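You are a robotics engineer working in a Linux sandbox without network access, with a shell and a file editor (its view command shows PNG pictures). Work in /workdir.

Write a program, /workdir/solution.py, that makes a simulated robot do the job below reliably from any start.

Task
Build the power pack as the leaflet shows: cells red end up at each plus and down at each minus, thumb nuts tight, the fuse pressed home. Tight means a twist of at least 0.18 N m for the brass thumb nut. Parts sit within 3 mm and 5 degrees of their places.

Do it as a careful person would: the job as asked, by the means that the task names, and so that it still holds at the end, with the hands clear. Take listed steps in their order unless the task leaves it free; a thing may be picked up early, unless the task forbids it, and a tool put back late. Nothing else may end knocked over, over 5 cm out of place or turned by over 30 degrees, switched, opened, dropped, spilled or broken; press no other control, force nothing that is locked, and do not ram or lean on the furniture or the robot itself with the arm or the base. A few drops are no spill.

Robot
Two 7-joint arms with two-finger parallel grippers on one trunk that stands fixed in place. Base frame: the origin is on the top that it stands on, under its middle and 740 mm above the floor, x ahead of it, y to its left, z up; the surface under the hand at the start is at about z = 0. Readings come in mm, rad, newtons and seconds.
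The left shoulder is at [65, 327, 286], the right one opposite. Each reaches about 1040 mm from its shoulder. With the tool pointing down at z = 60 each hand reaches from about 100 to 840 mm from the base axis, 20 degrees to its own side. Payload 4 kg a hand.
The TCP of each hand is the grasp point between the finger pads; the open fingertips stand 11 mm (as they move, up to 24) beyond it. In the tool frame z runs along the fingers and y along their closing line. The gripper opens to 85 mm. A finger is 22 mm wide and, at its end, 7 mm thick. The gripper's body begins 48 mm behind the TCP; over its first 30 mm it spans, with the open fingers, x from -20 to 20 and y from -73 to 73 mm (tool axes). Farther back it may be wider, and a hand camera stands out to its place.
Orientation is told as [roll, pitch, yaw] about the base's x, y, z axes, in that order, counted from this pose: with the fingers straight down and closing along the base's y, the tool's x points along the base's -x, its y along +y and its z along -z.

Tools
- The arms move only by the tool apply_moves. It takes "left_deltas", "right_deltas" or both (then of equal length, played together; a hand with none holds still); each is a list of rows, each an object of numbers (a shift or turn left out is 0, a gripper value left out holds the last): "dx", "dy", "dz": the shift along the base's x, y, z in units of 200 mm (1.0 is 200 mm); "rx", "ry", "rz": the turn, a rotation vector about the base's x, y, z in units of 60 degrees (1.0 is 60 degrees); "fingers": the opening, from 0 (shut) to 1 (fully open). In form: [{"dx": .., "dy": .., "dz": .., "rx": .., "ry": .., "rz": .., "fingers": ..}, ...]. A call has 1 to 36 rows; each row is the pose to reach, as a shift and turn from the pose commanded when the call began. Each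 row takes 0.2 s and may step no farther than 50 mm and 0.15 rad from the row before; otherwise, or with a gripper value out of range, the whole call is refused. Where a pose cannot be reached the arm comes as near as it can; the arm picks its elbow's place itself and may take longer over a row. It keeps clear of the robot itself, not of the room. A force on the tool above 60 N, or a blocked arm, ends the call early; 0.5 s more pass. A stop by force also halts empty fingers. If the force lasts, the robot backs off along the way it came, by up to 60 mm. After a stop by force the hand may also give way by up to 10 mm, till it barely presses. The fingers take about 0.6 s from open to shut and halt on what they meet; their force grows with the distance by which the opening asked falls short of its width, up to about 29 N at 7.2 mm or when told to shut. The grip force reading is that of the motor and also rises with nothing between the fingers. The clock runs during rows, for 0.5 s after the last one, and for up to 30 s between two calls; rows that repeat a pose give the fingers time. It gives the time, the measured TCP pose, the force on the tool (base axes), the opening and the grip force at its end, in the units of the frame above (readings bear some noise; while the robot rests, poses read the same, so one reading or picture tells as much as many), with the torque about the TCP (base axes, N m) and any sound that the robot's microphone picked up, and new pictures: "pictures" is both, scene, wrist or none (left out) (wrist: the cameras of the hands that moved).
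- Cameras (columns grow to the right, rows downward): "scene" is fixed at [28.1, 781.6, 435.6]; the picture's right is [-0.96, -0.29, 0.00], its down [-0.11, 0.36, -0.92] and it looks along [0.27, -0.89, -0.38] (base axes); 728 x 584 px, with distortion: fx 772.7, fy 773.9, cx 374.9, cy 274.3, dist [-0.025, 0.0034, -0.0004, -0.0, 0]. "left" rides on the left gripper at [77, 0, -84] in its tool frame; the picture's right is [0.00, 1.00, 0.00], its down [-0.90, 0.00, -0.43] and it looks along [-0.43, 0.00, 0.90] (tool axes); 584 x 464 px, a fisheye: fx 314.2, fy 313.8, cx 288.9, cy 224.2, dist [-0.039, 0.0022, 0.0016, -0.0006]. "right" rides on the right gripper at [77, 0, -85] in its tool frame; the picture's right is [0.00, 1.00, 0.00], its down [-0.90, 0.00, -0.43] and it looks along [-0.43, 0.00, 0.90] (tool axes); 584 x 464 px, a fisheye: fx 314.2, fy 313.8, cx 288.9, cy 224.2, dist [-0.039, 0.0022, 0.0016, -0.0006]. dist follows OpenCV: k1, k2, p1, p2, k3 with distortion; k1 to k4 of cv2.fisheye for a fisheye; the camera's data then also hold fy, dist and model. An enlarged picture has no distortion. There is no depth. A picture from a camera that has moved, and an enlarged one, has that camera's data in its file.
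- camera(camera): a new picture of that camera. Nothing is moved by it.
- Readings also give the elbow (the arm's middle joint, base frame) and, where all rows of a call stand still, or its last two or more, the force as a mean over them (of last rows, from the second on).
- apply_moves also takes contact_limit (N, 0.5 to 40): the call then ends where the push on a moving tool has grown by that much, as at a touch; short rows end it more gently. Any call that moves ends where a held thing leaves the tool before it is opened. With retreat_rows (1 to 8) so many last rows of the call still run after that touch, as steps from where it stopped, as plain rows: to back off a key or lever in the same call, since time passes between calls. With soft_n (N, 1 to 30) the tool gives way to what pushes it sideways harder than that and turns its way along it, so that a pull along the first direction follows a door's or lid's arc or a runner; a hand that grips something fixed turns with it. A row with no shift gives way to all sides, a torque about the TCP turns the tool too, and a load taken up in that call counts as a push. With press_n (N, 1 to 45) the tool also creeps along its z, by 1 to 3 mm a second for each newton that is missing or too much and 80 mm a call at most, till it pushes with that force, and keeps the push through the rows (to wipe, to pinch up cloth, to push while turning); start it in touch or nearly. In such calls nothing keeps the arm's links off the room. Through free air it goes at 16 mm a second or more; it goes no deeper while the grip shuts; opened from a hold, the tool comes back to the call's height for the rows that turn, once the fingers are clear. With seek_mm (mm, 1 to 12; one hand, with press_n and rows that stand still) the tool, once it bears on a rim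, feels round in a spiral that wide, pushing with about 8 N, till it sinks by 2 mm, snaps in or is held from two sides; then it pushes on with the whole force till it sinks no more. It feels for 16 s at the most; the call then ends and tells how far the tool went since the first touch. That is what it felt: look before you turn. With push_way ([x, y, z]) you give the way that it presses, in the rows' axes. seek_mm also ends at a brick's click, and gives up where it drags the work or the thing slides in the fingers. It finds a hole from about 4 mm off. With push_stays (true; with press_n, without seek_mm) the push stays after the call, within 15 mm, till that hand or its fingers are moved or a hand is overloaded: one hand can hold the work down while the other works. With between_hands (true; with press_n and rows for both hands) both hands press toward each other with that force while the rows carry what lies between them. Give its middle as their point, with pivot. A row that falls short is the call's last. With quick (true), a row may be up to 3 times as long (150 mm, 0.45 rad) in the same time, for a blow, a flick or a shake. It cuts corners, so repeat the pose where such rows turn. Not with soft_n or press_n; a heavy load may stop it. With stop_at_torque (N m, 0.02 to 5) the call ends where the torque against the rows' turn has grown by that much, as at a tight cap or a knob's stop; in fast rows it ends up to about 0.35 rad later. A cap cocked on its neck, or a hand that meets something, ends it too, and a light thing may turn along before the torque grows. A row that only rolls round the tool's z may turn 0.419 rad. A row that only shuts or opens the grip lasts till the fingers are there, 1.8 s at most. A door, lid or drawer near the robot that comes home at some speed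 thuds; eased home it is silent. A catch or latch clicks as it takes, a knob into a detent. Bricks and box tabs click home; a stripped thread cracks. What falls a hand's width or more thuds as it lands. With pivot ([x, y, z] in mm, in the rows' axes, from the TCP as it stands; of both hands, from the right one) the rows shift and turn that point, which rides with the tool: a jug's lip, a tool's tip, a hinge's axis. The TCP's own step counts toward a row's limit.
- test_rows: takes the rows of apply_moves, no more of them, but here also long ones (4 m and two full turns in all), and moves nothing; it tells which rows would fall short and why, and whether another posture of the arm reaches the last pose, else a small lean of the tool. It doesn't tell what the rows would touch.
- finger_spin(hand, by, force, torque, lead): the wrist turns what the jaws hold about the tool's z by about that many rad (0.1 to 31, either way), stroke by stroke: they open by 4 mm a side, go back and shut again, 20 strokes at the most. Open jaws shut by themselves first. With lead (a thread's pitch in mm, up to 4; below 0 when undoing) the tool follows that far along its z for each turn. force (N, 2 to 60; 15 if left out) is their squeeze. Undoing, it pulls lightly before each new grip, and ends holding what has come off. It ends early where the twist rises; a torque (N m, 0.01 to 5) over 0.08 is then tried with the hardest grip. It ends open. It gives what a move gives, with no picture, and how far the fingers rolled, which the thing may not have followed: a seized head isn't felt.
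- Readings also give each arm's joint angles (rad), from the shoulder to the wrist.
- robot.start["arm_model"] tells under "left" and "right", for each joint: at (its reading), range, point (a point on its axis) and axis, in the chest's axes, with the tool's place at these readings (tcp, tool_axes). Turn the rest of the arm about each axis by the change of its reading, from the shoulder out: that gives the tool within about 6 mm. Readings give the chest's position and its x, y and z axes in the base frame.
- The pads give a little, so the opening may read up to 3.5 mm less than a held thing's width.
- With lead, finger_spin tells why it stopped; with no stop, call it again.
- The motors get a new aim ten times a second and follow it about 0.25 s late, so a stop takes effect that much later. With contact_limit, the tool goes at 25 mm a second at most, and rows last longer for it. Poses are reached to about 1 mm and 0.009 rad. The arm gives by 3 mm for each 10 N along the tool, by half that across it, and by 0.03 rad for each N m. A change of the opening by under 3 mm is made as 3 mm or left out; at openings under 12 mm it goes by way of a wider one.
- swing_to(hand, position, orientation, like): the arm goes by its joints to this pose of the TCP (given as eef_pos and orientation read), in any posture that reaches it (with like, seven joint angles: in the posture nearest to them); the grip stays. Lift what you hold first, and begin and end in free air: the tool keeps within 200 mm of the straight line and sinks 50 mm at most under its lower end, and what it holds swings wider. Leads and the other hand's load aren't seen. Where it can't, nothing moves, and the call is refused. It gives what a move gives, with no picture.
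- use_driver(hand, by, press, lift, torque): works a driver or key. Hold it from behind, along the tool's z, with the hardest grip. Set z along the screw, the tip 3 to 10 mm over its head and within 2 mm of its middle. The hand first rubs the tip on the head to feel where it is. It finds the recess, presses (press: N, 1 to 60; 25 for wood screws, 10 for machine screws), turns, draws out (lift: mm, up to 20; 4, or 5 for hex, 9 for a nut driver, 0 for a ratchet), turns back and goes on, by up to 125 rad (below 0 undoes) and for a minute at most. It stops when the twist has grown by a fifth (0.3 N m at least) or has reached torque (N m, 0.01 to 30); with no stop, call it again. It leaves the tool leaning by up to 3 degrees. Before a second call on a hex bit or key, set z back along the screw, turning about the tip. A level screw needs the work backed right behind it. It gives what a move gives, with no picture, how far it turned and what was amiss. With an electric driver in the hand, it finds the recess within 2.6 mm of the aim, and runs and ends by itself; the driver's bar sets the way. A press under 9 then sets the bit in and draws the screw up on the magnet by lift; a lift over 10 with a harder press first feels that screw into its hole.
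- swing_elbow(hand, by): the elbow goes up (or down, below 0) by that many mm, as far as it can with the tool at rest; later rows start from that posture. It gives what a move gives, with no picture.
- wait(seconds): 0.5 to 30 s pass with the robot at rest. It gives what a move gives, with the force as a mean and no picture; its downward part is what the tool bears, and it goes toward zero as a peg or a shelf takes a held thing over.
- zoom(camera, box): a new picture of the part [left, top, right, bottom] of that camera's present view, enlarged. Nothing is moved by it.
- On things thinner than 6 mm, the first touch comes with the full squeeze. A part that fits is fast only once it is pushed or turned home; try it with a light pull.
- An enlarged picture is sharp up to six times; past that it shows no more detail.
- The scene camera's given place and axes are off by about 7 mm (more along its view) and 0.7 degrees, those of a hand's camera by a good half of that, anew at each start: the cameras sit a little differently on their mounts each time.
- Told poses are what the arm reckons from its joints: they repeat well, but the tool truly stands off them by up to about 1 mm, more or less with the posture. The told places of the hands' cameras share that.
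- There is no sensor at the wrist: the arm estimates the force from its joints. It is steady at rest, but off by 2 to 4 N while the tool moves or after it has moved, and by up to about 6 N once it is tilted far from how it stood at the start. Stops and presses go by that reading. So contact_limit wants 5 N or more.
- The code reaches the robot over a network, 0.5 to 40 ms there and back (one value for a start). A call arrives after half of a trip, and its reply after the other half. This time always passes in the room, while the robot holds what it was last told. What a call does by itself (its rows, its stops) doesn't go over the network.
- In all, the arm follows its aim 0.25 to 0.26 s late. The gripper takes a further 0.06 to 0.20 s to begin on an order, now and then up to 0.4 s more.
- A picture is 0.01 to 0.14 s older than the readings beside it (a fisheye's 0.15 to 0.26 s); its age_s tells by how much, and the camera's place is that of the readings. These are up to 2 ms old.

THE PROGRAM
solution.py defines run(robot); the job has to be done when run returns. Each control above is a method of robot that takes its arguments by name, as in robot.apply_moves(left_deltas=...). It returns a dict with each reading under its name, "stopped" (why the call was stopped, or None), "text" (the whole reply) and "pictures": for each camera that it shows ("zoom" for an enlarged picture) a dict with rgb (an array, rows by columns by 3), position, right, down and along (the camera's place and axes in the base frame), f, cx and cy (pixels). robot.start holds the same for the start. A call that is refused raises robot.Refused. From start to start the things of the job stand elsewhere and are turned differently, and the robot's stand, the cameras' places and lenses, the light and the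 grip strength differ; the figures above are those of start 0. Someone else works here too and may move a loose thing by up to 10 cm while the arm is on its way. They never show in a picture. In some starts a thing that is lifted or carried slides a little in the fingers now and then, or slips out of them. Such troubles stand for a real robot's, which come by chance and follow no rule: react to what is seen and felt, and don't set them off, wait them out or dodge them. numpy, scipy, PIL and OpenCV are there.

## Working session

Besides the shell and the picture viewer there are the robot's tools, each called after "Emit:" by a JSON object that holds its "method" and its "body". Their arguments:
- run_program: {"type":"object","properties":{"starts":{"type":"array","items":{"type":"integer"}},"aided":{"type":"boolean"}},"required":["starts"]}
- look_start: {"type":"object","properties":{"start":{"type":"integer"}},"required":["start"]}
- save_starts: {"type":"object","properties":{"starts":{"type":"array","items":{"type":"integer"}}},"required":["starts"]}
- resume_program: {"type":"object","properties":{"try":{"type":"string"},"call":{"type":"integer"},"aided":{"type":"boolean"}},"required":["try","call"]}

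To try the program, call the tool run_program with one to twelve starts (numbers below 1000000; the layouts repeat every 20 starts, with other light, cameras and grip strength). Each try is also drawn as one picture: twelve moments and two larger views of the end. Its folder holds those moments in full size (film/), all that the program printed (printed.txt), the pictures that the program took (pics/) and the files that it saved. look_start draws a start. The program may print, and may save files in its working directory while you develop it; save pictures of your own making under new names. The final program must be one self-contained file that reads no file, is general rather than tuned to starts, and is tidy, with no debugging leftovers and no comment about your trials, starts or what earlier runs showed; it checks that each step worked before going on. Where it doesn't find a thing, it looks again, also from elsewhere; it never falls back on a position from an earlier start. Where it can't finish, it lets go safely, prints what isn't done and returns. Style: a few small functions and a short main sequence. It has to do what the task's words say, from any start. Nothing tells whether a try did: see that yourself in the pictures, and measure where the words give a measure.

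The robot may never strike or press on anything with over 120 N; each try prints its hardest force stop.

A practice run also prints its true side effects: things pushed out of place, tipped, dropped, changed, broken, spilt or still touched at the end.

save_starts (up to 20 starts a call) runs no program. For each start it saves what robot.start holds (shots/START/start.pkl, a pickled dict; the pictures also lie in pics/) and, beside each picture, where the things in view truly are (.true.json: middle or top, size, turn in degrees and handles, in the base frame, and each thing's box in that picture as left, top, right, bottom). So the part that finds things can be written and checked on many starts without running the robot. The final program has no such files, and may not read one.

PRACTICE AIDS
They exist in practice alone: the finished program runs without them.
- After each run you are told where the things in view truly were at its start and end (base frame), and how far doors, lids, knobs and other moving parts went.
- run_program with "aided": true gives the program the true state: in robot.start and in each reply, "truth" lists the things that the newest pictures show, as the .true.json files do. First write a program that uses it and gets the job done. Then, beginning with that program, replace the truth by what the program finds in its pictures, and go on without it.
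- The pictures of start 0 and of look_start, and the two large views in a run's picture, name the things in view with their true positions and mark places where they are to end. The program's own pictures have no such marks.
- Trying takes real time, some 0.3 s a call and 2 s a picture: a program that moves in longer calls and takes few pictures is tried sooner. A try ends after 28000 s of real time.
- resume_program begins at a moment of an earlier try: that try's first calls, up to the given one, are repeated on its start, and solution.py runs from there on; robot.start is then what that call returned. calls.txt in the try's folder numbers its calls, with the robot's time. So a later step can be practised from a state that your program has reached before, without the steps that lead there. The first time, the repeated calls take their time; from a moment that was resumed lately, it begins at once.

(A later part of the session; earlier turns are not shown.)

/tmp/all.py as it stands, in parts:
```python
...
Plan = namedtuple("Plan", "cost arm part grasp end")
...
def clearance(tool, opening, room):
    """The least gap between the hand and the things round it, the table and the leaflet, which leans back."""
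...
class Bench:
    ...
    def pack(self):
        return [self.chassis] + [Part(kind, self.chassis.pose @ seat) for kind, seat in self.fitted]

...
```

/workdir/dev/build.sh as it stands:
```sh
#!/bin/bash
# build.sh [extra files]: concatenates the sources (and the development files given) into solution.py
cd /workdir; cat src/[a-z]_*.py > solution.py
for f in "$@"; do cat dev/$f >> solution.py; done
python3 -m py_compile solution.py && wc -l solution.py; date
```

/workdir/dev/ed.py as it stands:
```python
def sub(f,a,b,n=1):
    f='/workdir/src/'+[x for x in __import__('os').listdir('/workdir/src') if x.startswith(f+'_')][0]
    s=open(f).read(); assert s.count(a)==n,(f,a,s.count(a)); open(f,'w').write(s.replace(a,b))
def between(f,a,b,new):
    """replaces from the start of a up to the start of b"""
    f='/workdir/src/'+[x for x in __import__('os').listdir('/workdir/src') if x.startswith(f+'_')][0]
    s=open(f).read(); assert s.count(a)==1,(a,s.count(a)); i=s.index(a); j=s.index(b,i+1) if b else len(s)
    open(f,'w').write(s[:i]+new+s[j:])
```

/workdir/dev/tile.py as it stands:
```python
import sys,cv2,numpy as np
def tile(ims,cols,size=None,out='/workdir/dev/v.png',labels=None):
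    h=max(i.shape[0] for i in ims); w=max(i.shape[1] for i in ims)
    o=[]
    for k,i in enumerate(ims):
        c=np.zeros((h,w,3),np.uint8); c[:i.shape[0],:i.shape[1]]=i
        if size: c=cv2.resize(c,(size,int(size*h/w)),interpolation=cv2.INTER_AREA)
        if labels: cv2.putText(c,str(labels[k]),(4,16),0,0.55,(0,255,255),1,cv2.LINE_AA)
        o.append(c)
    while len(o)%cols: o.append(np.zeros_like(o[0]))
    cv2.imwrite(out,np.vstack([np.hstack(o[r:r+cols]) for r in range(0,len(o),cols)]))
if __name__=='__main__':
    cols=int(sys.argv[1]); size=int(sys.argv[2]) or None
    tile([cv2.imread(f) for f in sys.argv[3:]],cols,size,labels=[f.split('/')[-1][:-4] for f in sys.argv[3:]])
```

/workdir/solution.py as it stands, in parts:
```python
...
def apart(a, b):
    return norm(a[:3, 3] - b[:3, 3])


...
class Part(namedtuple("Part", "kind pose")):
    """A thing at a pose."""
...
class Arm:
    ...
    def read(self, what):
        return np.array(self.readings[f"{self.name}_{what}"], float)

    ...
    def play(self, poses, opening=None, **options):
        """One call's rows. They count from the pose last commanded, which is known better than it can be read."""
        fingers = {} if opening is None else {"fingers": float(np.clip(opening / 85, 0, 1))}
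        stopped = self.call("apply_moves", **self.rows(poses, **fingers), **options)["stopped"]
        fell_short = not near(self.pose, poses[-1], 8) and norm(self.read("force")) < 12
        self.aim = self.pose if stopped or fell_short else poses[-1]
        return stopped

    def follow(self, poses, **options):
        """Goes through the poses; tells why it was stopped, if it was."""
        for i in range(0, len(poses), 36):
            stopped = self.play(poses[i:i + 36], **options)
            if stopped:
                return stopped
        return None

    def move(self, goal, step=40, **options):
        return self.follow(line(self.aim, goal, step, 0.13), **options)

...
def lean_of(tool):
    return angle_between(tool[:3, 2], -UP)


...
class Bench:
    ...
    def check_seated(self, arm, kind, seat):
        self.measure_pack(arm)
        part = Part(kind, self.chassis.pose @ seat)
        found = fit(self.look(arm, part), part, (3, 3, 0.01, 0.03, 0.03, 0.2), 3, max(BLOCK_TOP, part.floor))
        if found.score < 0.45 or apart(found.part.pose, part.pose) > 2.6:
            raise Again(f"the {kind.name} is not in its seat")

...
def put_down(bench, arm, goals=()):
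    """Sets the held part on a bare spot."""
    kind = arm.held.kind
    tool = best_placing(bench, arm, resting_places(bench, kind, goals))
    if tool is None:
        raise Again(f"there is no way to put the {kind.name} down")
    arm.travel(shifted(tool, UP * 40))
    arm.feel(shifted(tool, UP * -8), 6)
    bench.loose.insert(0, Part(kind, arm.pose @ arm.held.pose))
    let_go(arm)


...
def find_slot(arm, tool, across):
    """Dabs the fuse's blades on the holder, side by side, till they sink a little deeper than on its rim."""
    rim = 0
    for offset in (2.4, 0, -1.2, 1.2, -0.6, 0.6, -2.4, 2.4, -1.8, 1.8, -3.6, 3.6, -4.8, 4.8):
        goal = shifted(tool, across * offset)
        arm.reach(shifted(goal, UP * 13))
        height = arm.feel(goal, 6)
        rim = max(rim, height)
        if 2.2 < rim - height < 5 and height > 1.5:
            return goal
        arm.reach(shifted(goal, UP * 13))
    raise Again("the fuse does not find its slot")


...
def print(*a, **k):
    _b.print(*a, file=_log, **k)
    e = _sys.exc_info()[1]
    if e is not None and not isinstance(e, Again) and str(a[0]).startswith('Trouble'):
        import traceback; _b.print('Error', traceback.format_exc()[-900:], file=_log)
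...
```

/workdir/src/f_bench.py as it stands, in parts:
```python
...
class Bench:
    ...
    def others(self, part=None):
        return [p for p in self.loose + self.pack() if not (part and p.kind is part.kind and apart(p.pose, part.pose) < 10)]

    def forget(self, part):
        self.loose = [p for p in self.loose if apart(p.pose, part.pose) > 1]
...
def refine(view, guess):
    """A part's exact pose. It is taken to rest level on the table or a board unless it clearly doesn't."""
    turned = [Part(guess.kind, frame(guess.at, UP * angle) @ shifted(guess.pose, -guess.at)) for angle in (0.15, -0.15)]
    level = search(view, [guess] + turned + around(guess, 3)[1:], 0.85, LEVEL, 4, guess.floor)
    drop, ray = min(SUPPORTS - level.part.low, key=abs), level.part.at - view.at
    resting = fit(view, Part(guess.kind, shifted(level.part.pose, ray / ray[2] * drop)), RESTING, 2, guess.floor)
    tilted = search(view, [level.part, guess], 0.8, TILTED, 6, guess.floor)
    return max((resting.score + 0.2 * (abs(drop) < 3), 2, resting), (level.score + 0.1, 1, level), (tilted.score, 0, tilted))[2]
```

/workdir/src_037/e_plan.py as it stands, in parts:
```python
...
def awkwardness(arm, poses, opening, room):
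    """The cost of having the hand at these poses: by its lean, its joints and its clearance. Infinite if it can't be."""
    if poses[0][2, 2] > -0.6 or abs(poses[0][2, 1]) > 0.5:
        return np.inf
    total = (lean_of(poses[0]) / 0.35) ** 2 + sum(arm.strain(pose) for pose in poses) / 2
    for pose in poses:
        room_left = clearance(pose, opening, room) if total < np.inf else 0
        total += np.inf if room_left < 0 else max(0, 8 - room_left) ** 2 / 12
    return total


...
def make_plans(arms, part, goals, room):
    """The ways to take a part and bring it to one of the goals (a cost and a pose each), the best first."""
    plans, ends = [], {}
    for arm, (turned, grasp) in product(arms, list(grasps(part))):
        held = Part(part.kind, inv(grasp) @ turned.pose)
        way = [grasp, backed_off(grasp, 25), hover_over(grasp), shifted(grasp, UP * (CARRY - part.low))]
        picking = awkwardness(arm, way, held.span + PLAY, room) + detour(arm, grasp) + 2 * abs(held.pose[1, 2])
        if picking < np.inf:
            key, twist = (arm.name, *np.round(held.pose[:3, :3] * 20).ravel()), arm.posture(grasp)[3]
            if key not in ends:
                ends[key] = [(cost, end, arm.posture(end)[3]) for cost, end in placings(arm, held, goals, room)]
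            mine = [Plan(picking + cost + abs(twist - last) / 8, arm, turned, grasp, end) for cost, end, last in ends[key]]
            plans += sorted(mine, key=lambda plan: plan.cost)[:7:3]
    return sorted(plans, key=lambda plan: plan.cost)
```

```bash
cd /workdir && python3 dev/log.py 038_start65 'STEP 15' 'STEP 16' 200 q 2>/dev/null | head -5;  python3 dev/log.py 038_start65 'STEP 14' 'STEP 15' 200 q 2>/dev/null | tail -7; python3 dev/log.py 038_start57 'STEP 14' 'STEP 15' 140 2>/dev/null | grep  "PLAN\|HELD\|left the tool\|Trouble\|SURVEY\|FEEL" | cut -c1-130 | head -60
```

```text
STEP 15 clear_away real 1313
#667 1370.9 l n36 p[199.9 550.5 311.1] o[0.2 0 -134] F[0.2 -0.6 1] w60.4/0.2 q[-3.1 0.1 -2.1 1.9 -3 -1.3 -3.1] left hand out of reach, approached as far as the arm can: row 33 (row 33: joint 1, 7 at i
!!_moves the robot refused: row 1 steps farther than a row can; nothing moved
Trouble: the robot refused: row 1 steps farther than a row can; nothing moved.
#669 1371.8 l n1 p[199.9 550.6 311] o[0.2 0 -134] F[0.1 -0.5 0.9] w64.4/0.2 q[-3.1 0.1 -2.1 1.9 -3 -1.3 -3.1]
#659 1356.4 l n1 p[331.4 -43.1 144.1] o[0.2 0.9 13.5] F[-0.9 -1.3 0.2] w0.0/21.7 q[0.4 0.7 -0.9 1.7 -2.5 -1.1 -1.7]
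#660 1358.8 l n8 {c: 30} p[331.5 -43.1 131.8] o[0 0.4 13.6] F[0.2 -1.4 2.6] w0.0/17.7 q[0.4 0.8 -0.9 1.7 -2.5 -1 -1.8] STOP8 touch askedtouch
#661 1360.0 l n4 p[330.2 -43 172.2] o[0.1 1.1 13.5] F[0.1 -0.9 -0.8] w0.0/21.5 q[0.4 0.7 -1 1.6 -2.5 -1.1 -1.7]
#662 1361.4 l n1 p[330.3 -43 172.1] o[0.1 1.1 13.5] F[0.2 -0.9 -0.8] w60.4/0.1 q[0.4 0.7 -1 1.6 -2.5 -1.1 -1.7]
   fit578 contact plate s=0.92 at[330.6 -43.24 77.2] d[-0.09 -0.09 -0.02] turn[-0.1 -0 -0] z[0.01 0 1] 
   fit579 fuse s=0.98 at[330.42 -43.54 97.79] d[-0.37 -0.31 -0] turn[-0.1 -0.1 -0.1] z[0.01 0 1] 
SEATED fuse True at [330.79 -43.23 97.79] up truth yellow fuse [331.0, -43.0, 93.0] 0
PLAN fuse [220 -250 12.3] [242.53 83.18 97.82] None 0.1s
PLAN fuse [220 -250 12.3] [200 -60 8.3] ('left', 12.55, 'lean', 0, 0) 4.3s
PLAN fuse [219.56 -251.1 12.3] [242.53 83.18 97.82] None 0.1s
PLAN fuse [219.56 -251.1 12.3] [200 -60 8.3] ('left', 12.06, 'lean', 0, 0) 3.4s
FEEL left 8.2
Trouble: the fingers did not close on the fuse.
SURVEY leaflet [512 0 0] spots 41 [('fuse', 222, -250, 0)]
PLAN fuse [222.5 -250 12.3] [242.95 83.29 97.71] None 0.2s
PLAN fuse [222.5 -250 12.3] [200 -60 8.3] ('left', 16.25, 'lean', 0, 0) 6.4s
PLAN fuse [219.19 -251.43 12.3] [242.95 83.29 97.71] None 0.2s
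PLAN fuse [219.19 -251.43 12.3] [200 -60 8.3] ('left', 14.43, 'lean', 0, 0) 3.2s
FEEL left -0.2
HELD fuse s=0.70 d [0.06 0.01 -0.06] turn [0.1 0 0]
FEEL left 3.9
PLAN fuse [440.01 19.79 4.16] [242.95 83.29 97.71] ('left', 13.02, 'lean', 42, 48) 0.4s
PLAN fuse [440.81 19.51 4.36] [242.95 83.29 97.71] None 1.1s
PLAN fuse [440.81 19.51 4.36] [200 -60 8.3] ('left', 12.02, 'lean', 0, 0) 4.6s
FEEL left -0.2
HELD fuse s=0.78 d [-0.94 0.21 -0.53] turn [-0 -0.1 -0]
FEEL left 4.7
PLAN fuse [439.35 20.26 4.97] [242.95 83.29 97.71] None 1.1s
PLAN fuse [439.35 20.26 4.97] [200 -60 8.3] ('left', 12.44, 'lean', 0, 0) 4.5s
PLAN fuse [439.79 21.2 4.37] [242.95 83.29 97.71] None 1.0s
PLAN fuse [439.79 21.2 4.37] [200 -60 8.3] ('left', 12.44, 'lean', 0, 0) 4.2s
FEEL left -0.1
HELD fuse s=0.84 d [-0.7 0.06 -0.34] turn [-0 -0.1 0.1]
FEEL left 4.6
Trouble: the fuse cannot be brought to its seat.
SURVEY leaflet [512 8 0] spots 21 [('fuse', 440, 22, 0)]
PLAN fuse [440 22.5 12.3] [242.91 83.19 97.6] ('left', 14.93, 'lean', 42, 48) 4.8s
PLAN fuse [440.91 23.13 4.3] [242.91 83.19 97.6] None 1.1s
PLAN fuse [440.91 23.13 4.3] [200 -60 8.3] ('left', 13.71, 'lean', 0, 0) 4.6s
FEEL left 0.1
HELD fuse s=0.86 d [0.03 0.18 -0.07] turn [-0.1 -0.2 0.3]
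FEEL left 4.1
PLAN fuse [440.63 119.78 4.37] [242.91 83.19 97.6] ('left', 13.48, 'lean', 42, 48) 0.3s
PLAN fuse [440.17 117.73 4.3] [242.91 83.19 97.6] None 1.0s
PLAN fuse [440.17 117.73 4.3] [200 -60 8.3] ('left', 12.8, 'lean', 0, 0) 3.2s
FEEL left -0.3
HELD fuse s=0.76 d [-0.44 0.25 -0.15] turn [-0 -0 0]
FEEL left 4.1
PLAN fuse [440.09 120.31 4.45] [242.91 83.19 97.6] None 0.9s
PLAN fuse [440.09 120.31 4.45] [200 -60 8.3] ('left', 12.65, 'lean', 0, 0) 3.1s
PLAN fuse [439.95 120.8 4.32] [242.91 83.19 97.6] None 1.0s
PLAN fuse [439.95 120.8 4.32] [200 -60 8.3] ('left', 12.66, 'lean', 0, 0) 3.1s
FEEL left -0.2
HELD fuse s=0.80 d [-0.27 0.25 -0.16] turn [-0 -0.1 0.2]
FEEL left 3.9
Trouble: the fuse cannot be brought to its seat.
SURVEY leaflet [516 12 0] spots 28 [('fuse', 437, 125, 0)]
PLAN fuse [437.5 125 12.3] [243.12 83.13 97.83] ('left', 13.82, 'lean', 50, 40) 3.7s
PLAN fuse [439.47 121 4.3] [243.12 83.13 97.83] None 1.0s
PLAN fuse [439.47 121 4.3] [200 -40 8.3] ('left', 12.31, 'lean', 0, 0) 4.4s
FEEL left -0.3
HELD fuse s=0.79 d [-0.61 0.26 -0.27] turn [-0 -0 0.1]
FEEL left 4.9
PLAN fuse [419.94 -40.12 5.16] [243.12 83.13 97.83] ('left', 11.88, 'lean', 42, 48) 0.3s
PLAN fuse [419.88 -39.57 4.32] [243.12 83.13 97.83] ('left', 11.69, 'lean', 42, 48) 0.4s
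FEEL left -0.8
HELD fuse s=0.79 d [-0.07 0.12 0.23] turn [0 0.1 -0]
```

```bash
cd /workdir && awk '/STEP 14/{f=1} f' runs/038_start57/log.txt | grep -B12 -m1 "PLAN fuse \[440.81" | cut -c1-250 | grep -v "^  fit"; awk '/STEP 14/{f=1} f' runs/038_start57/log.txt | grep test_rows | sed 's/row [0-9]*/row/g' | cut -c1-200| sort | uniq -c | sort -rn | head -5; cat runs/038_*/log.txt | grep -c test_rows;  for s in runs/038_*; do echo -n "${s: -2}:$(grep -c test_rows $s/log.txt) "; done
```

```text
  test_rows left left hand would fall short: row 18, 19, 20 (row 18: the arm would meet the robot's body; short by 16.0 mm and 2.321 rad; another posture of the arm reaches the last pose)
  PLAN fuse [440.81  19.51   4.36] [242.95  83.29  97.71] None 1.1s
      2   test_rows left left hand would fall short: row, 22, 23 (row: the arm would meet the robot's body; short by 13.0 mm and 1.798 rad; another posture of the arm reaches the last pose)
      1   test_rows left left hand would fall short: row, 29, 30 (row: the arm would meet the robot's body; short by 12.0 mm and 1.745 rad; another posture of the arm reaches the last pose)
      1   test_rows left left hand would fall short: row, 22, 23 (row: the arm would meet the robot's body; short by 13.0 mm and 1.833 rad; another posture of the arm reaches the last pose)
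      1   test_rows left left hand would fall short: row, 22, 23 (row: the arm would meet the robot's body; short by 13.0 mm and 1.815 rad; another posture of the arm reaches the last pose)
      1   test_rows left left hand would fall short: row, 20, 21 (row: the arm would meet the robot's body; short by 16.0 mm and 2.321 rad; another posture of the arm reaches the last pose)
43
42:0 48:0 57:9 59:0 61:0 63:0 64:9 65:2 66:5 67:11 69:2 70:5 
```

```bash
cd /workdir && for s in 57 63; do python3 dev/log.py 038_start$s 'STEP 4' 'STEP 5' 140 2>/dev/null | grep -B9 -A3 "not in the fingers" | cut -c1-150; echo; done
```

```text
#146 294.6 r n1 p[180.3 315.5 122.5] o[0.1 -19.8 -179.8] F[2 -0.6 0.9] w30.0/0.1
#147 295.6 r n2 p[184 319.9 121.4] o[0.1 -19.8 -179.8] F[1.6 -0.8 0.6] w30.0/0.1
#148 296.5 r n2 p[159.5 319.8 53.5] o[0.2 -19.8 -179.8] F[0.7 0.6 2.3] w30.0/0.1
#149 298.1 r n4 {c: 7} p[149.4 319.3 27.1] o[0.2 -19.8 -179.8] F[3.5 -0.1 0] w30.0/0.0
FEEL left -0.5
#150 299.2 r n1 p[149.4 319.4 27.4] o[0.2 -19.8 -179.8] F[3.8 0.2 0.2] w18.0/24.5
#151 301.5 r n9 p[150.3 319.2 147.8] o[0 -19.4 -179.5] F[2.8 -0.5 0.2] w18.0/24.3
   fit210 cell s=0.16 at[143.23 319.13 130.25] d[-1.43 0.01 -1.44] turn[-0.1 0.1 -0.1] z[-0.95 -0.01 -0.3] (of 20)
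HELD cell s=0.05 d [0.45 0.21 0.32] turn [-0 0 -0.1]
Trouble: the cell is not in the fingers as it was.
#154 303.9 r n2 p[150.3 319.4 158.6] o[0.1 -19.4 -179.5] F[2.4 0.7 -2.3] w18.0/25.2 right hand out of reach, approached as far as the arm ca
#155 307.3 r n14 p[290.2 0.3 265.8] o[-0.1 0.1 -90.5] F[1 2.6 0] w18.0/24.9
   fit218 chassis s=0.99 at[240.49 87.57 -0.15] d[0.23 -0.28 0.08] turn[-0.1 0.1 0.1] z[0 -0 1] 

#146 246.1 r n2 p[252.6 296.3 134] o[0.1 0 121.5] F[2.2 2.5 -1.7] w30.5/0.0
#147 246.9 r n1 p[252.2 295.2 100.6] o[0.2 0.1 121.5] F[0.3 3.3 -1.1] w30.5/0.0
#148 247.7 r n1 p[252.8 297.7 101.5] o[-0.4 0 122] F[0.5 2.9 -1.8] w30.5/0.1
#149 249.1 r n3 {c: 7} p[252.2 297.7 78.3] o[-0.4 0 122] F[-0.4 3 -0.3] w30.5/0.2
FEEL left -0.6
#150 250.0 r n1 p[252.1 297.4 79.3] o[-0.4 0 122] F[-0.5 3 -0.4] w18.0/22.6
#151 251.9 r n8 p[252.4 298.4 154.5] o[-0.4 0 122] F[2.4 1.4 -0.8] w0.0/18.9 STOP7 the held thing left the tooltouch
   fit175 cell s=0.08 at[255.58 293.73 114.55] d[2.1 -0.08 1.18] turn[0 0 0] z[-0.05 0.09 0.99] (of 20)
HELD cell s=0.01 d [-0.09 -0.17 -0.05] turn [0 -0 -0]
Trouble: the cell is not in the fingers as it was.
#154 254.2 r n2 p[252.5 298.2 170.3] o[-0.4 0 122] F[1.2 2.3 -0.3] w0.0/18.4
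#155 255.8 r n1 p[252.5 298.3 170.2] o[-0.4 0 122] F[1.1 2.3 -0.1] w85.2/0.2
#156 260.9 r n23 p[290.1 -0.4 270.1] o[0.1 0.3 -90.8] F[2.8 1.9 -1.2] w85.2/0.1
--
#186 346.7 r n1 p[252.4 297 133.8] o[0 -0.2 120.1] F[0.2 2.8 -1.7] w30.0/0.1
#187 347.7 r n2 p[252.5 297 133.8] o[0 -0.2 121.4] F[-0.4 2.5 -0.6] w30.0/0.1
#188 348.4 r n1 p[252.8 296.4 101.4] o[0 -0.2 121.4] F[1.7 1.9 -0.1] w30.0/0.0
#189 349.8 r n3 {c: 7} p[252.6 297 78.4] o[0 -0.1 121.4] F[1 0.5 -0.2] w30.0/0.0
FEEL left -0.5
#190 350.9 r n1 p[252.6 297 78.8] o[0 -0.1 121.4] F[1 0.5 0.3] w18.0/23.2
#191 353.1 r n8 p[251.8 296.3 183.4] o[0.1 -0.1 121.4] F[0.9 0 -2.5] w17.5/22.8
   fit227 cell s=0.34 at[251.11 298.34 146.53] d[0.3 -0.22 -1.21] turn[0.2 0.1 0] z[0.05 -0.09 1] (of 20)
HELD cell s=0.27 d [0.03 -0.1 0.01] turn [0.1 -0 0]
Trouble: the cell is not in the fingers as it was.
#194 355.4 r n2 p[252 296.6 199.9] o[0 -0.2 121.4] F[-0.1 1.7 -2.1] w17.5/22.6
#195 360.8 r n23 p[290.3 0.1 269.4] o[-0.1 0 -90.3] F[0 1.2 -1] w17.5/22.7
   fit238 chassis s=0.81 at[388.19 -31.83 -0.45] d[-0.53 0.57 -0.15] turn[0.1 0.1 0.1] z[0 -0.01 1] 
```

```bash
cd /workdir && python3 dev/log.py 038_start57 'STEP 4' 'STEP 5' 140 2>/dev/null | grep -v "^#" | cut -c1-140 | head -32;  python3 dev/log.py 038_start63 'STEP 4' 'STEP 5' 140 2>/dev/null | grep -v "^#" | cut -c1-140 | tail -22; grep "fit1[89][0-9] cell\|fit20[0-9] cell" runs/038_start57/log.txt | sort -t= -k2 -r | head -3;  grep "fit\(19\|20\|21\)[0-9] cell" runs/038_start63/log.txt | sort -t= -k2 -r | head -3
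```

```text
STEP 4 install cell real 441
PLAN cell [140 315 17.15] [256.93 101.98 40.11] None 0.3s
PLAN cell [410 330 40.5] [256.93 101.98 40.11] None 2.5s
PLAN cell [260 262.5 40.5] [256.93 101.98 40.11] None 2.4s
PLAN cell [310 265 40.5] [256.93 101.98 40.11] None 3.2s
PLAN cell [310 330 40.5] [256.93 101.98 40.11] None 3.3s
PLAN cell [140 315 17.15] [200 -60 36.5] ('right', 14.88, 'lean', 20, 20) 7.1s
   fit168 cell s=0.88 at[141.01 319.26 9.51] d[-1.99 4.26 -7.64] turn[0 -0 0.4] z[-1 -0.01 -0] (of 33)
PLAN cell [140.79 319.26 9.16] [256.93 101.98 40.11] None 0.4s
PLAN cell [410 330 40.5] [256.93 101.98 40.11] None 3.2s
PLAN cell [260 262.5 40.5] [256.93 101.98 40.11] None 3.3s
PLAN cell [310 265 40.5] [256.93 101.98 40.11] None 3.7s
PLAN cell [310 330 40.5] [256.93 101.98 40.11] None 3.0s
PLAN cell [140.79 319.26 9.16] [200 -60 36.5] ('right', 14.87, 'lean', 20, 20) 6.1s
FEEL left -0.5
   fit210 cell s=0.16 at[143.23 319.13 130.25] d[-1.43 0.01 -1.44] turn[-0.1 0.1 -0.1] z[-0.95 -0.01 -0.3] (of 20)
HELD cell s=0.05 d [0.45 0.21 0.32] turn [-0 0 -0.1]
Trouble: the cell is not in the fingers as it was.
   fit218 chassis s=0.99 at[240.49 87.57 -0.15] d[0.23 -0.28 0.08] turn[-0.1 0.1 0.1] z[0 -0 1] 
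FEEL left 22.0
PLAN cell [439.78 -39.15 27.13] [257.19 101.76 40.15] ('left', 12.45, 'lean', 42, 48) 2.1s
   fit233 cell s=0.93 at[444.3 -27.34 8.33] d[0.1 0.31 -0.82] turn[0.6 -0.1 -0] z[-0.27 -0.96 -0.01] (of 39)
PLAN cell [444.2 -27.65 9.15] [257.19 101.76 40.15] ('left', 11.45, 'lean', 42, 48) 0.8s
FEEL left -0.6
   fit263 cell s=0.72 at[444.24 -26.93 128.19] d[3.53 -0.03 0.1] turn[0 -0 -0] z[-0.27 -0.96 -0.01] (of 8)
HELD cell s=0.71 d [-0.29 -0.03 -0.07] turn [0 -0.1 -0]
   fit266 chassis s=0.76 at[241.72 86.46 -0.06] d[1.23 -1.11 0.09] turn[0.2 -0.4 -0.3] z[-0.01 -0.01 1] 
   fit267 cell s=0.66 at[257.11 101.02 150.32] d[-0.01 0.08 -0] turn[-0 0 0.1] z[0 0 1] (of 8)
HELD cell s=0.66 d [-0.01 0.08 -0.01] turn [-0.1 0 0.1]
FEEL left 1.6
   fit275 chassis s=0.74 at[241.65 86.4 0.19] d[-0.06 -0.06 0.25] turn[-0.6 0.2 0.1] z[-0 0 1] (of 7)
   fit282 cell s=0.76 at[259.5 101.76 40.46] d[1.26 0.97 -0] turn[0.7 -0.9 3] z[-0.02 -0.01 1] 
PLAN cell [252.5 297.5 40.5] [385.05 -54.31 39.83] ('right', 0.91, 'lean', 0, 0) 12.1s
   fit189 cell s=0.90 at[252.45 296.83 40.5] d[-0.03 0.06 0] turn[-0 -0 0.6] z[0 0 1] (of 30)
PLAN cell [252.45 296.83 40.5] [385.05 -54.31 39.83] ('right', 0.08, 'lean', 0, 0) 4.4s
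FEEL left -0.5
   fit227 cell s=0.34 at[251.11 298.34 146.53] d[0.3 -0.22 -1.21] turn[0.2 0.1 0] z[0.05 -0.09 1] (of 20)
HELD cell s=0.27 d [0.03 -0.1 0.01] turn [0.1 -0 0]
Trouble: the cell is not in the fingers as it was.
   fit238 chassis s=0.81 at[388.19 -31.83 -0.45] d[-0.53 0.57 -0.15] turn[0.1 0.1 0.1] z[0 -0.01 1] 
FEEL left 17.7
PLAN cell [319.62 59.84 46.2] [384.63 -53.78 39.67] ('right', 0.03, 'lean', 0, 1) 2.4s
   fit240 cell s=0.95 at[317.8 57.55 32.52] d[-0 -0.13 0] turn[0 -0 -0.6] z[0 -0 1] (of 30)
PLAN cell [317.8 57.55 32.52] [384.63 -53.78 39.67] ('right', 0.03, 'lean', 0, 1) 2.9s
FEEL left 0.2
   fit269 cell s=0.81 at[318.13 57.67 152.46] d[-0.28 0.01 -0.11] turn[0.5 0.1 -0.3] z[0.01 -0 1] 
HELD cell s=0.81 d [-0.18 0.01 -0.24] turn [0.5 0.1 0]
   fit270 chassis s=0.99 at[388.74 -32.12 0.2] d[0.55 -0.3 0.65] turn[-0.5 -0.3 -0.1] z[-0 -0 1] 
   fit271 cell s=0.79 at[384.97 -53.86 150.65] d[-0 0.01 -0.1] turn[0.1 0 -0] z[0 -0.01 1] 
HELD cell s=0.79 d [0.05 0.01 -0.09] turn [0.1 0 0]
FEEL left 1.3
   fit272 chassis s=0.97 at[388.78 -32.33 0.07] d[0.04 -0.21 -0.14] turn[-0.1 -0 -0] z[-0 0 1] 
   fit273 cell s=1.00 at[385.21 -53.35 40.38] d[0.23 0.55 -0] turn[0.2 0 2.6] z[-0 -0 1] 
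SEATED cell True at [384.98 -53.9 40.38] up truth pack cell [385.0, -53.0, 40.0] 0
  fit196 cell s=0.27 at[160.29 319.95  40.1 ] d[-0.61 -0.14 -0.13] turn[-1.3 -0.2 -0.2] z[ 0.   -0.02 -1.  ]
  fit197 cell s=0.27 at[159.88 320.01  39.41] d[-0.12 -0.99 -1.09] turn[-1.3  0.1 -0. ] z[-0.   -0.02 -1.  ]
  fit185 cell s=0.24 at[162.97 320.03  39.38] d[ 0.97 -0.97 -1.12] turn[-1.3 -0.  -0. ] z[-0.    0.02  1.  ]
  fit204 cell s=0.90 at[252.45 296.83  40.5 ] d[-0.03  0.06  0.  ] turn[-0.  -0.   0.6] z[0. 0. 1.]
  fit203 cell s=0.89 at[252.65 296.51  41.21] d[ 0.15 -0.99  0.71] turn[-0.  0.  1.] z[0. 0. 1.]
  fit205 cell s=0.86 at[252.84 296.13  41.43] d[ 0.2  -0.38  0.22] turn[-0.6 -0.2  3.2] z[-0.    0.01  1.  ]
```

```bash
cd /workdir && python3 dev/tile.py 3 480 runs/038_start57/fit168.jpg runs/038_start57/fit201.jpg runs/038_start57/fit210.jpg runs/038_start63/fit204.jpg runs/038_start63/fit218.jpg runs/038_start63/fit227.jpg;  python3 dev/log.py 038_start63 'STEP 4' 'STEP 5' 140 2>/dev/null | grep -B4 -A3 "FEEL left 17.7"; python3 dev/log.py 038_start57 'STEP 4' 'STEP 5' 140 2>/dev/null | grep -B4 -A3 "FEEL left 22"
```

```text
   fit238 chassis s=0.81 at[388.19 -31.83 -0.45] d[-0.53 0.57 -0.15] turn[0.1 0.1 0.1] z[0 -0.01 1] 
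#200 384.2 r n6 p[319.2 59.7 114.9] o[-0.1 0 -90.3] F[2.6 1.6 -0.4] w17.5/22.9
#201 386.4 r n7 {c: 6} p[319.4 60 84.5] o[-0.2 0 -90.3] F[1.4 1.6 -0.7] w17.5/22.9 STOP6 touch askedtouch
#202 387.4 r n3 {c: 6} p[319.7 59.7 84.5] o[-0.1 0 -90.3] F[1.5 1.5 -1] w17.5/22.2 STOP2 touch askedtouch
FEEL left 17.7
#203 388.3 r n1 p[319.7 59.7 84.5] o[-0.1 0 -90.3] F[1.6 1.5 -1.2] w26.9/0.0
#204 389.9 r n5 p[319.5 59.8 145.2] o[0 0 -90.4] F[1.3 2.1 -0.1] w26.9/0.1
PLAN cell [319.62 59.84 46.2] [384.63 -53.78 39.67] ('right', 0.03, 'lean', 0, 1) 2.4s
   fit218 chassis s=0.99 at[240.49 87.57 -0.15] d[0.23 -0.28 0.08] turn[-0.1 0.1 0.1] z[0 -0 1] 
#160 332.2 r n8 p[442 -31.4 67.2] o[0.1 -19.5 -105.3] F[2.2 -1.1 -0.8] w18.0/25.0
#161 334.0 r n7 {c: 6} p[441.8 -31 45.7] o[0 -19.5 -105.3] F[0.9 1.3 -1.2] w18.0/24.7 STOP5 touch askedtouch
#162 335.0 r n3 {c: 6} p[442 -30.9 45.4] o[0.1 -19.5 -105.3] F[1.4 1.1 -0.4] w18.0/24.8 STOP2 touch askedtouch
FEEL left 22.0
#163 335.9 r n1 p[442 -30.7 45.3] o[0.4 -19.9 -105.4] F[1.7 0.1 -1.5] w26.8/0.0
#164 338.1 r n8 p[442.4 -31 151.1] o[0.4 -19.8 -105.4] F[1.2 -0.6 -1.7] w26.8/0.2
#165 343.9 r n25 p[164.7 -600.6 330.2] o[0.4 -0.3 109] F[2.3 0 -0.5] w26.8/0.1
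```

View /workdir/dev/v.png

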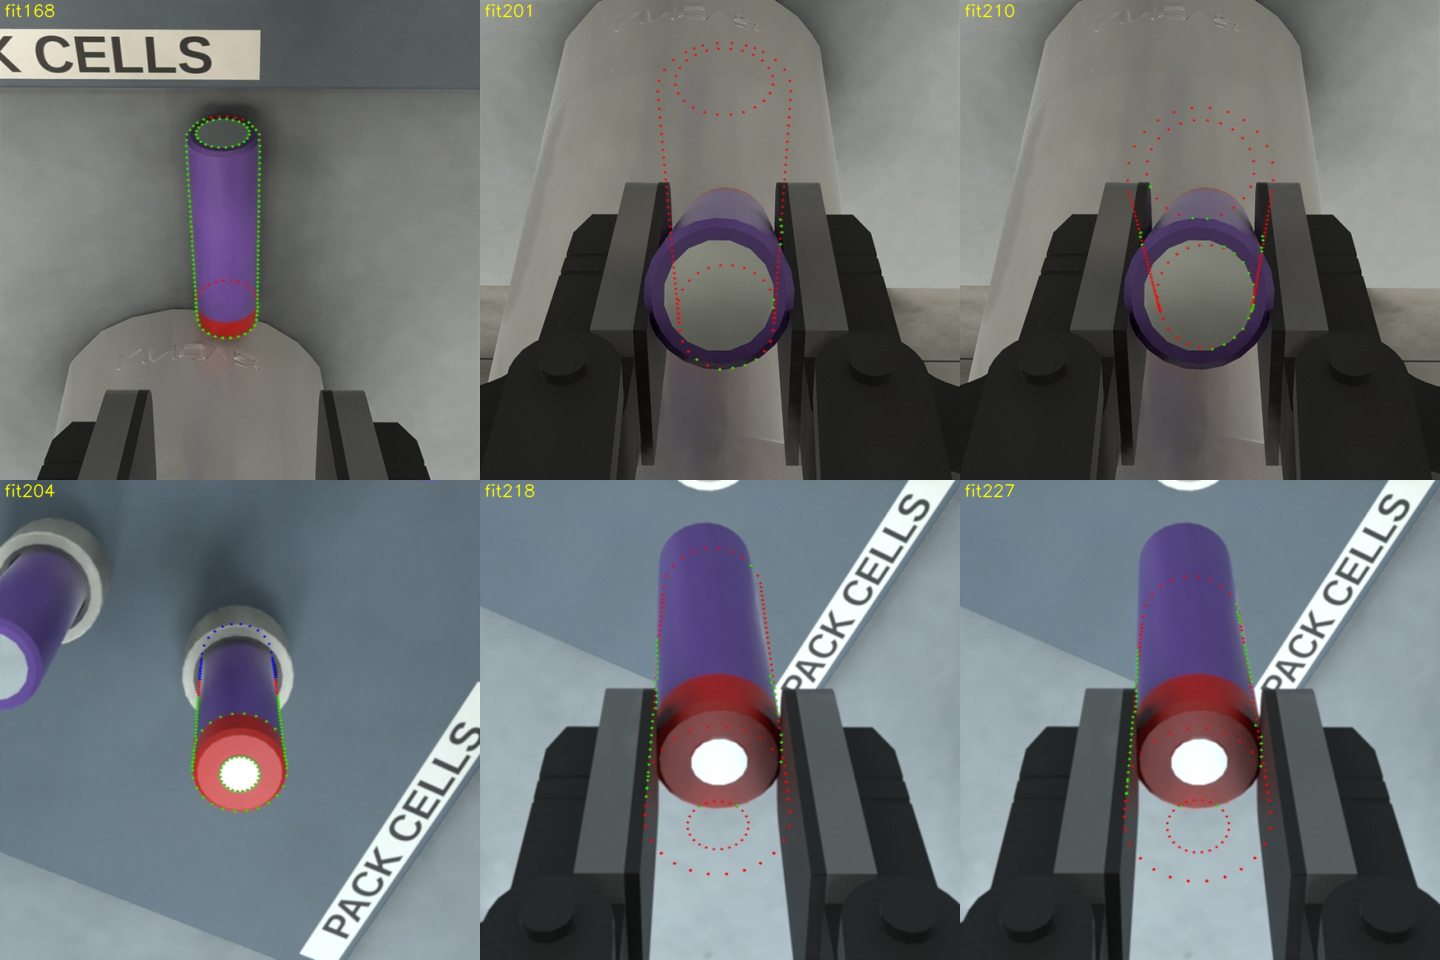

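```bash
cd /workdir && grep -h -B1 "stop_at_torque" runs/038_*/log.txt | grep -v "^--" | sed 's/.* o\[\([^]]*\)\].* M\[\([^]]*\)\] w\([0-9./]*\) q\[[^]]*\]/\1 | \2 | \3/' | paste - - | tr -s ' ' | cut -c1-190; grep -h "finge" runs/038_start48/log.txt | tail -4 | sed 's/ q\[[^]]*\]//' | tr -s ' ' | cut -c1-420
```

```text
 0.2 0.1 -115. | 0.06 0.02 0.03 | 25.5/26.2	 -0.1 -0.2 -147.8 | -0.12 0. 0.15 | 25.2/25.8 stopped in row 21 (left hand): the torque grew by the amount asked; the commanded pose is now the me
-0.1 -0.1 63.4 | 0.13 0.08 0.02 | 25.5/25.6	 0. 0.3 46.3 | 0.04 0.06 0.18 | 25.2/25.8 stopped in row 12 (left hand): the torque grew by the amount asked; the commanded pose is now the measur
 -0.2 -0.3 131.5 | -0.01 -0.03 0.01 | 25.6/40.1	 0.1 0. 108.1 | -0.28 0.05 0. | 24.8/40.0 stopped in row 15 (left hand): the torque grew by the amount asked; the commanded pose is now the me
 0.3 0.2 130.4 | 0.01 0.16 -0.13 | 25.2/40.0	 0.2 0. 118.3 | -0.22 -0.1 0. | 24.8/39.9 stopped in row 8 (left hand): the torque grew by the amount asked; the commanded pose is now the measur
 0. -0.3 -174.6 | -0.18 -0.03 -0.04 | 25.6/24.4	 0.2 0.1 133.9 | -0.17 -0.02 0.09 | 26.0/24.8
 0.3 0. -177.4 | -0.31 -0.16 -0.12 | 26.0/25.2	 0.1 0.3 157.4 | -0.35 0.07 -0.12 | 24.8/25.4 stopped in row 16 (left hand): the torque grew by the amount asked; the commanded pose is now the
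-0.2 0. 36. | 0.23 0.1 0.2 | 25.5/24.6	 -0.2 -0.2 -15.2 | 0.07 -0.09 0.13 | 26.1/24.9
 -0.1 -0.1 -147.3 | 0.33 0.28 -0.09 | 26.1/24.8	 -0.1 0.2 -172. | 0.01 0.4 0.03 | 24.9/24.7 stopped in row 16 (left hand): the torque grew by the amount asked; the commanded pose is now the 
 -0.3 -0.1 151.9 | -0.02 -0.16 0.01 | 26.0/44.3	 0. 0. 129.8 | -0.2 -0.17 0.07 | 24.8/44.7 stopped in row 14 (left hand): the torque grew by the amount asked; the commanded pose is now the m
 0.3 0.2 151.5 | -0.16 -0.36 -0.11 | 25.2/45.0	 0.1 0.5 141.3 | -0.13 -0.23 -0.3 | 24.8/45.1 stopped in row 8 (left hand): the torque grew by the amount asked; the commanded pose is now the 
 0.1 -0.3 -134.9 | 0. 0.26 0.03 | 25.9/22.7	 -0.1 -0.2 -165.6 | -0.11 0.05 0.06 | 24.7/22.8 stopped in row 19 (left hand): the torque grew by the amount asked; the commanded pose is now the 
 0.1 -0.2 -136.5 | 0.09 0.22 0.01 | 25.7/22.9	 0. 0. -168.1 | -0.26 0.16 0.04 | 24.7/23.0 stopped in row 20 (left hand): the torque grew by the amount asked; the commanded pose is now the me
 0.1 -0.1 -172.2 | -0.13 0.02 0.09 | 25.2/44.8	 0. 0.1 179.8 | -0.4 0.11 0.21 | 24.8/44.9 stopped in row 6 (left hand): the torque grew by the amount asked; the commanded pose is now the mea
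 -0.5 0. -173.9 | -0.18 -0.03 0.08 | 25.6/44.8	 0.2 -0.1 167.3 | -0.42 -0.1 -0.02 | 24.8/44.8 stopped in row 13 (left hand): the torque grew by the amount asked; the commanded pose is now th
 0.1 0.2 97.2 | 0.06 0.01 0.33 | 25.6/28.1	-0.1 0. 46.6 | -0.02 -0.29 0.41 | 25.3/27.8
-0.3 0.1 95.3 | 0.06 0.09 -0.05 | 25.6/27.7	-0.2 0.3 87.5 | -0.03 -0.25 0.16 | 24.9/27.7 stopped in row 6 (left hand): the torque grew by the amount asked; the commanded pose is now the meas
 -0.1 -0.1 166.8 | 0.02 0.01 -0.07 | 26.0/28.1	 0. 0.1 144. | -0.04 0. -0.18 | 24.8/27.5 stopped in row 15 (left hand): the torque grew by the amount asked; the commanded pose is now the mea
 0.1 0.1 165.7 | -0.2 0.07 -0.07 | 25.2/27.9	 0.3 0.2 156.6 | -0.15 0.14 0.01 | 24.8/28.0 stopped in row 7 (left hand): the torque grew by the amount asked; the commanded pose is now the mea
 -0.2 0. -167.4 | 0.17 0.32 0. | 25.9/27.7	 0. 0. 175.5 | 0.01 0.12 -0.02 | 24.7/28.0 stopped in row 12 (left hand): the torque grew by the amount asked; the commanded pose is now the measur
 0. -0.2 -168.5 | 0.01 0.22 0.08 | 25.7/27.9	 -0.1 -0.3 176.7 | -0.18 0.38 0.21 | 24.7/27.4 stopped in row 10 (left hand): the torque grew by the amount asked; the commanded pose is now the 
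 -0.3 -0.2 -125.4 | 0.26 0.1 -0.03 | 24.9/45.0	 -0.2 -0.2 -127.8 | 0.12 -0.02 0.01 | 24.9/44.5 stopped in row 3 (left hand): the torque grew by the amount asked; the commanded pose is now th
 -0.1 0. -127.7 | -0.03 0.36 -0.06 | 24.9/45.1	 0.1 -0.2 -134.6 | -0.07 0.15 -0.13 | 24.9/44.4 stopped in row 6 (left hand): the torque grew by the amount asked; the commanded pose is now th
-0.2 -0.3 83.3 | 0.04 -0.07 -0.13 | 25.6/27.9	 0. 0. 69.3 | -0.04 -0.27 0.06 | 25.2/27.7 stopped in row 11 (left hand): the torque grew by the amount asked; the commanded pose is now the mea
 0.2 -0.2 81.3 | -0.17 -0.25 -0.07 | 25.6/27.3	-0.1 0. 48.7 | -0.09 -0.19 -0.04 | 25.2/27.9 stopped in row 21 (left hand): the torque grew by the amount asked; the commanded pose is now the 
 #545 1144.7 l finge n0 {'by': 1.3463968515384828, 'force': 15, 'torque': 0.22, 'lead': 0.8} p[388.8 -85.7 107.2] o[ 0.2 -0.1 71.5] F[0. 0.5 0.8] M[-0.1 0.14 -0.02] w38.7/0.5 fingers rolled: 1.344 strokes: 2
 #547 1154.6 l finge n0 {'by': 1.3463968515384828, 'force': 15, 'torque': 0.22, 'lead': 0.8} p[389.9 -85.3 107.4] o[ 0.1 0.1 72.1] F[-1.9 -0.7 0.3] M[ 0.02 -0.25 -0.09] w38.4/0.1 fingers rolled: 1.344 strokes: 2
 #549 1169.3 l finge n0 {'by': 1.3463968515384828, 'force': 15, 'torque': 0.22, 'lead': 0.8} p[387.5 -87.2 108.4] o[ 0.8 -0.2 124.6] F[-2. 0.4 0.1] M[-0.17 -0.17 0.01] w38.0/0.1 fingers rolled: 0.192 strokes: 2 stopped: the twist at the wrist rose to the torque asked for
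 #551 1181.6 l finge n0 {'by': 0.6731984257692414, 'force': 15, 'torque': 0.22, 'lead': 0.8} p[386.7 -85.4 107.8] o[ 0. -0.1 126.5] F[-1.5 1. 0.9] M[-0.17 -0.15 -0.08] w38.0/0.1 fingers rolled: 0.035 strokes: 2 stopped: the twist at the wrist rose to the torque asked for
```

```bash
cd /workdir && cat > /tmp/e4.py <<'EOF'
exec(open('/workdir/dev/ed.py').read())
sub('f','apart(found.part.pose, part.pose) > 2.6:','apart(found.part.pose, part.pose) * np.cos(lean_of(arm.pose)) > 2.6:')
between('d','        """Goes through the poses; tells','    def move(','''        """Goes through the poses as far as it can; tells why it was stopped, if it was."""
        for i in range(0, len(poses), 36):
            part = poses[i:i + 36]
            stopped = self.play(part, **options)
            if stopped or self.aim is not part[-1]:
                return stopped
        return None

''')
sub('g','''    bench.loose.insert(0, Part(kind, arm.pose @ arm.held.pose))
''','''    bench.loose.insert(0, Part(kind, arm.pose @ arm.held.pose))
    bench.spots = [spot for spot in bench.spots if norm((spot - bench.loose[0].at)[:2]) > 30]
''')
sub('g','(2.4, 0, -1.2, 1.2, -0.6, 0.6, -2.4, 2.4, -1.8, 1.8, -3.6, 3.6, -4.8, 4.8)','(2.4, 0, 1.2, -1.2, 2.4, -2.4, 0.6, -0.6, 1.8, -1.8, 3.6, -3.6, 4.8, -4.8)')
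EOF
python3 /tmp/e4.py; dev/build.sh; awk 'length>120{print FILENAME": "FNR": "length}' src/*; python3 -m pyflakes solution.py 2>&1 | head; python3 - <<'EOF'
import re,ast
s=open('/workdir/solution.py').read(); t=ast.parse(s)
names=set()
for n in ast.walk(t):
    if isinstance(n,(ast.FunctionDef,ast.ClassDef)): names.add(n.name)
    if isinstance(n,ast.Name) and isinstance(n.ctx,ast.Store): names.add(n.id)
    if isinstance(n,ast.Attribute) and isinstance(n.ctx,ast.Store): names.add(n.attr)
    if isinstance(n,ast.arg): names.add(n.arg)
print([n for n in names if len(re.findall(r'\b'+n+r'\b',s))<2])
print(sorted([(n.end_lineno-n.lineno+1,n.name) for n in ast.walk(t) if isinstance(n,ast.FunctionDef)])[-8:])
EOF
python3 - <<'EOF'
import pickle
e=pickle.load(open('/workdir/runs/038_start48/held.pkl','rb'))
print([x['truth'] for x in e if x['kind']=='thumb nut'][-1])
EOF
```

```text
1341 solution.py
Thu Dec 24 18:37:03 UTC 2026
src/e_plan.py: 63: 121
src/e_plan.py: 98: 123
src/f_bench.py: 32: 124
src/f_bench.py: 226: 128
python3.13: No module named pyflakes
[]
[(15, 'fit'), (16, 'tighten'), (17, 'flight'), (17, 'line_up'), (17, 'scan'), (18, 'choose'), (18, 'outline'), (22, 'fetch')]
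[{'name': 'brass thumb nut', 'centre': [388.0, -85.0, 125.0], 'size': [26.0, 25.0, 15.0], 'yaw': -134.0, 'tilt': 1, 'foot_top_z': [118.0, 133.0]}, {'name': 'brass thumb nut', 'centre': [341.0, 42.0, 84.0], 'size': [26.0, 25.0, 15.0], 'yaw': -143.0, 'tilt': 0, 'foot_top_z': [77.0, 92.0]}]
```

```bash
cd /workdir && cat > /tmp/e5.py <<'EOF'
exec(open('/workdir/dev/ed.py').read())
sub('e','''    """The cost of having the hand at these poses: by its lean, its joints and its clearance. Infinite if it can't be."""''',
'''    """The cost of these poses by the hand's lean, joints and clearance; infinite where it cannot be there."""''')
sub('e','''            mine = [Plan(picking + cost + abs(twist - last) / 8, arm, turned, grasp, end) for cost, end, last in ends[key]]
''','''            mine = [Plan(picking + cost + abs(twist - last) / 8, arm, turned, grasp, end)
                    for cost, end, last in ends[key]]
''')
sub('f','''        return [p for p in self.loose + self.pack() if not (part and p.kind is part.kind and apart(p.pose, part.pose) < 10)]
''','''        return [p for p in self.loose + self.pack()
                if not (part and p.kind is part.kind and apart(p.pose, part.pose) < 10)]
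''')
sub('f','''    return max((resting.score + 0.2 * (abs(drop) < 3), 2, resting), (level.score + 0.1, 1, level), (tilted.score, 0, tilted))[2]
''','''    choices = [(resting, 0.2 * (abs(drop) < 3)), (level, 0.1), (tilted, 0)]
    return max(choices, key=lambda choice: choice[0].score + choice[1])[0]
''')
EOF
python3 /tmp/e5.py; dev/build.sh; cp -r src src_039
```

```text
1344 solution.py
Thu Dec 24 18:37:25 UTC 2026
```

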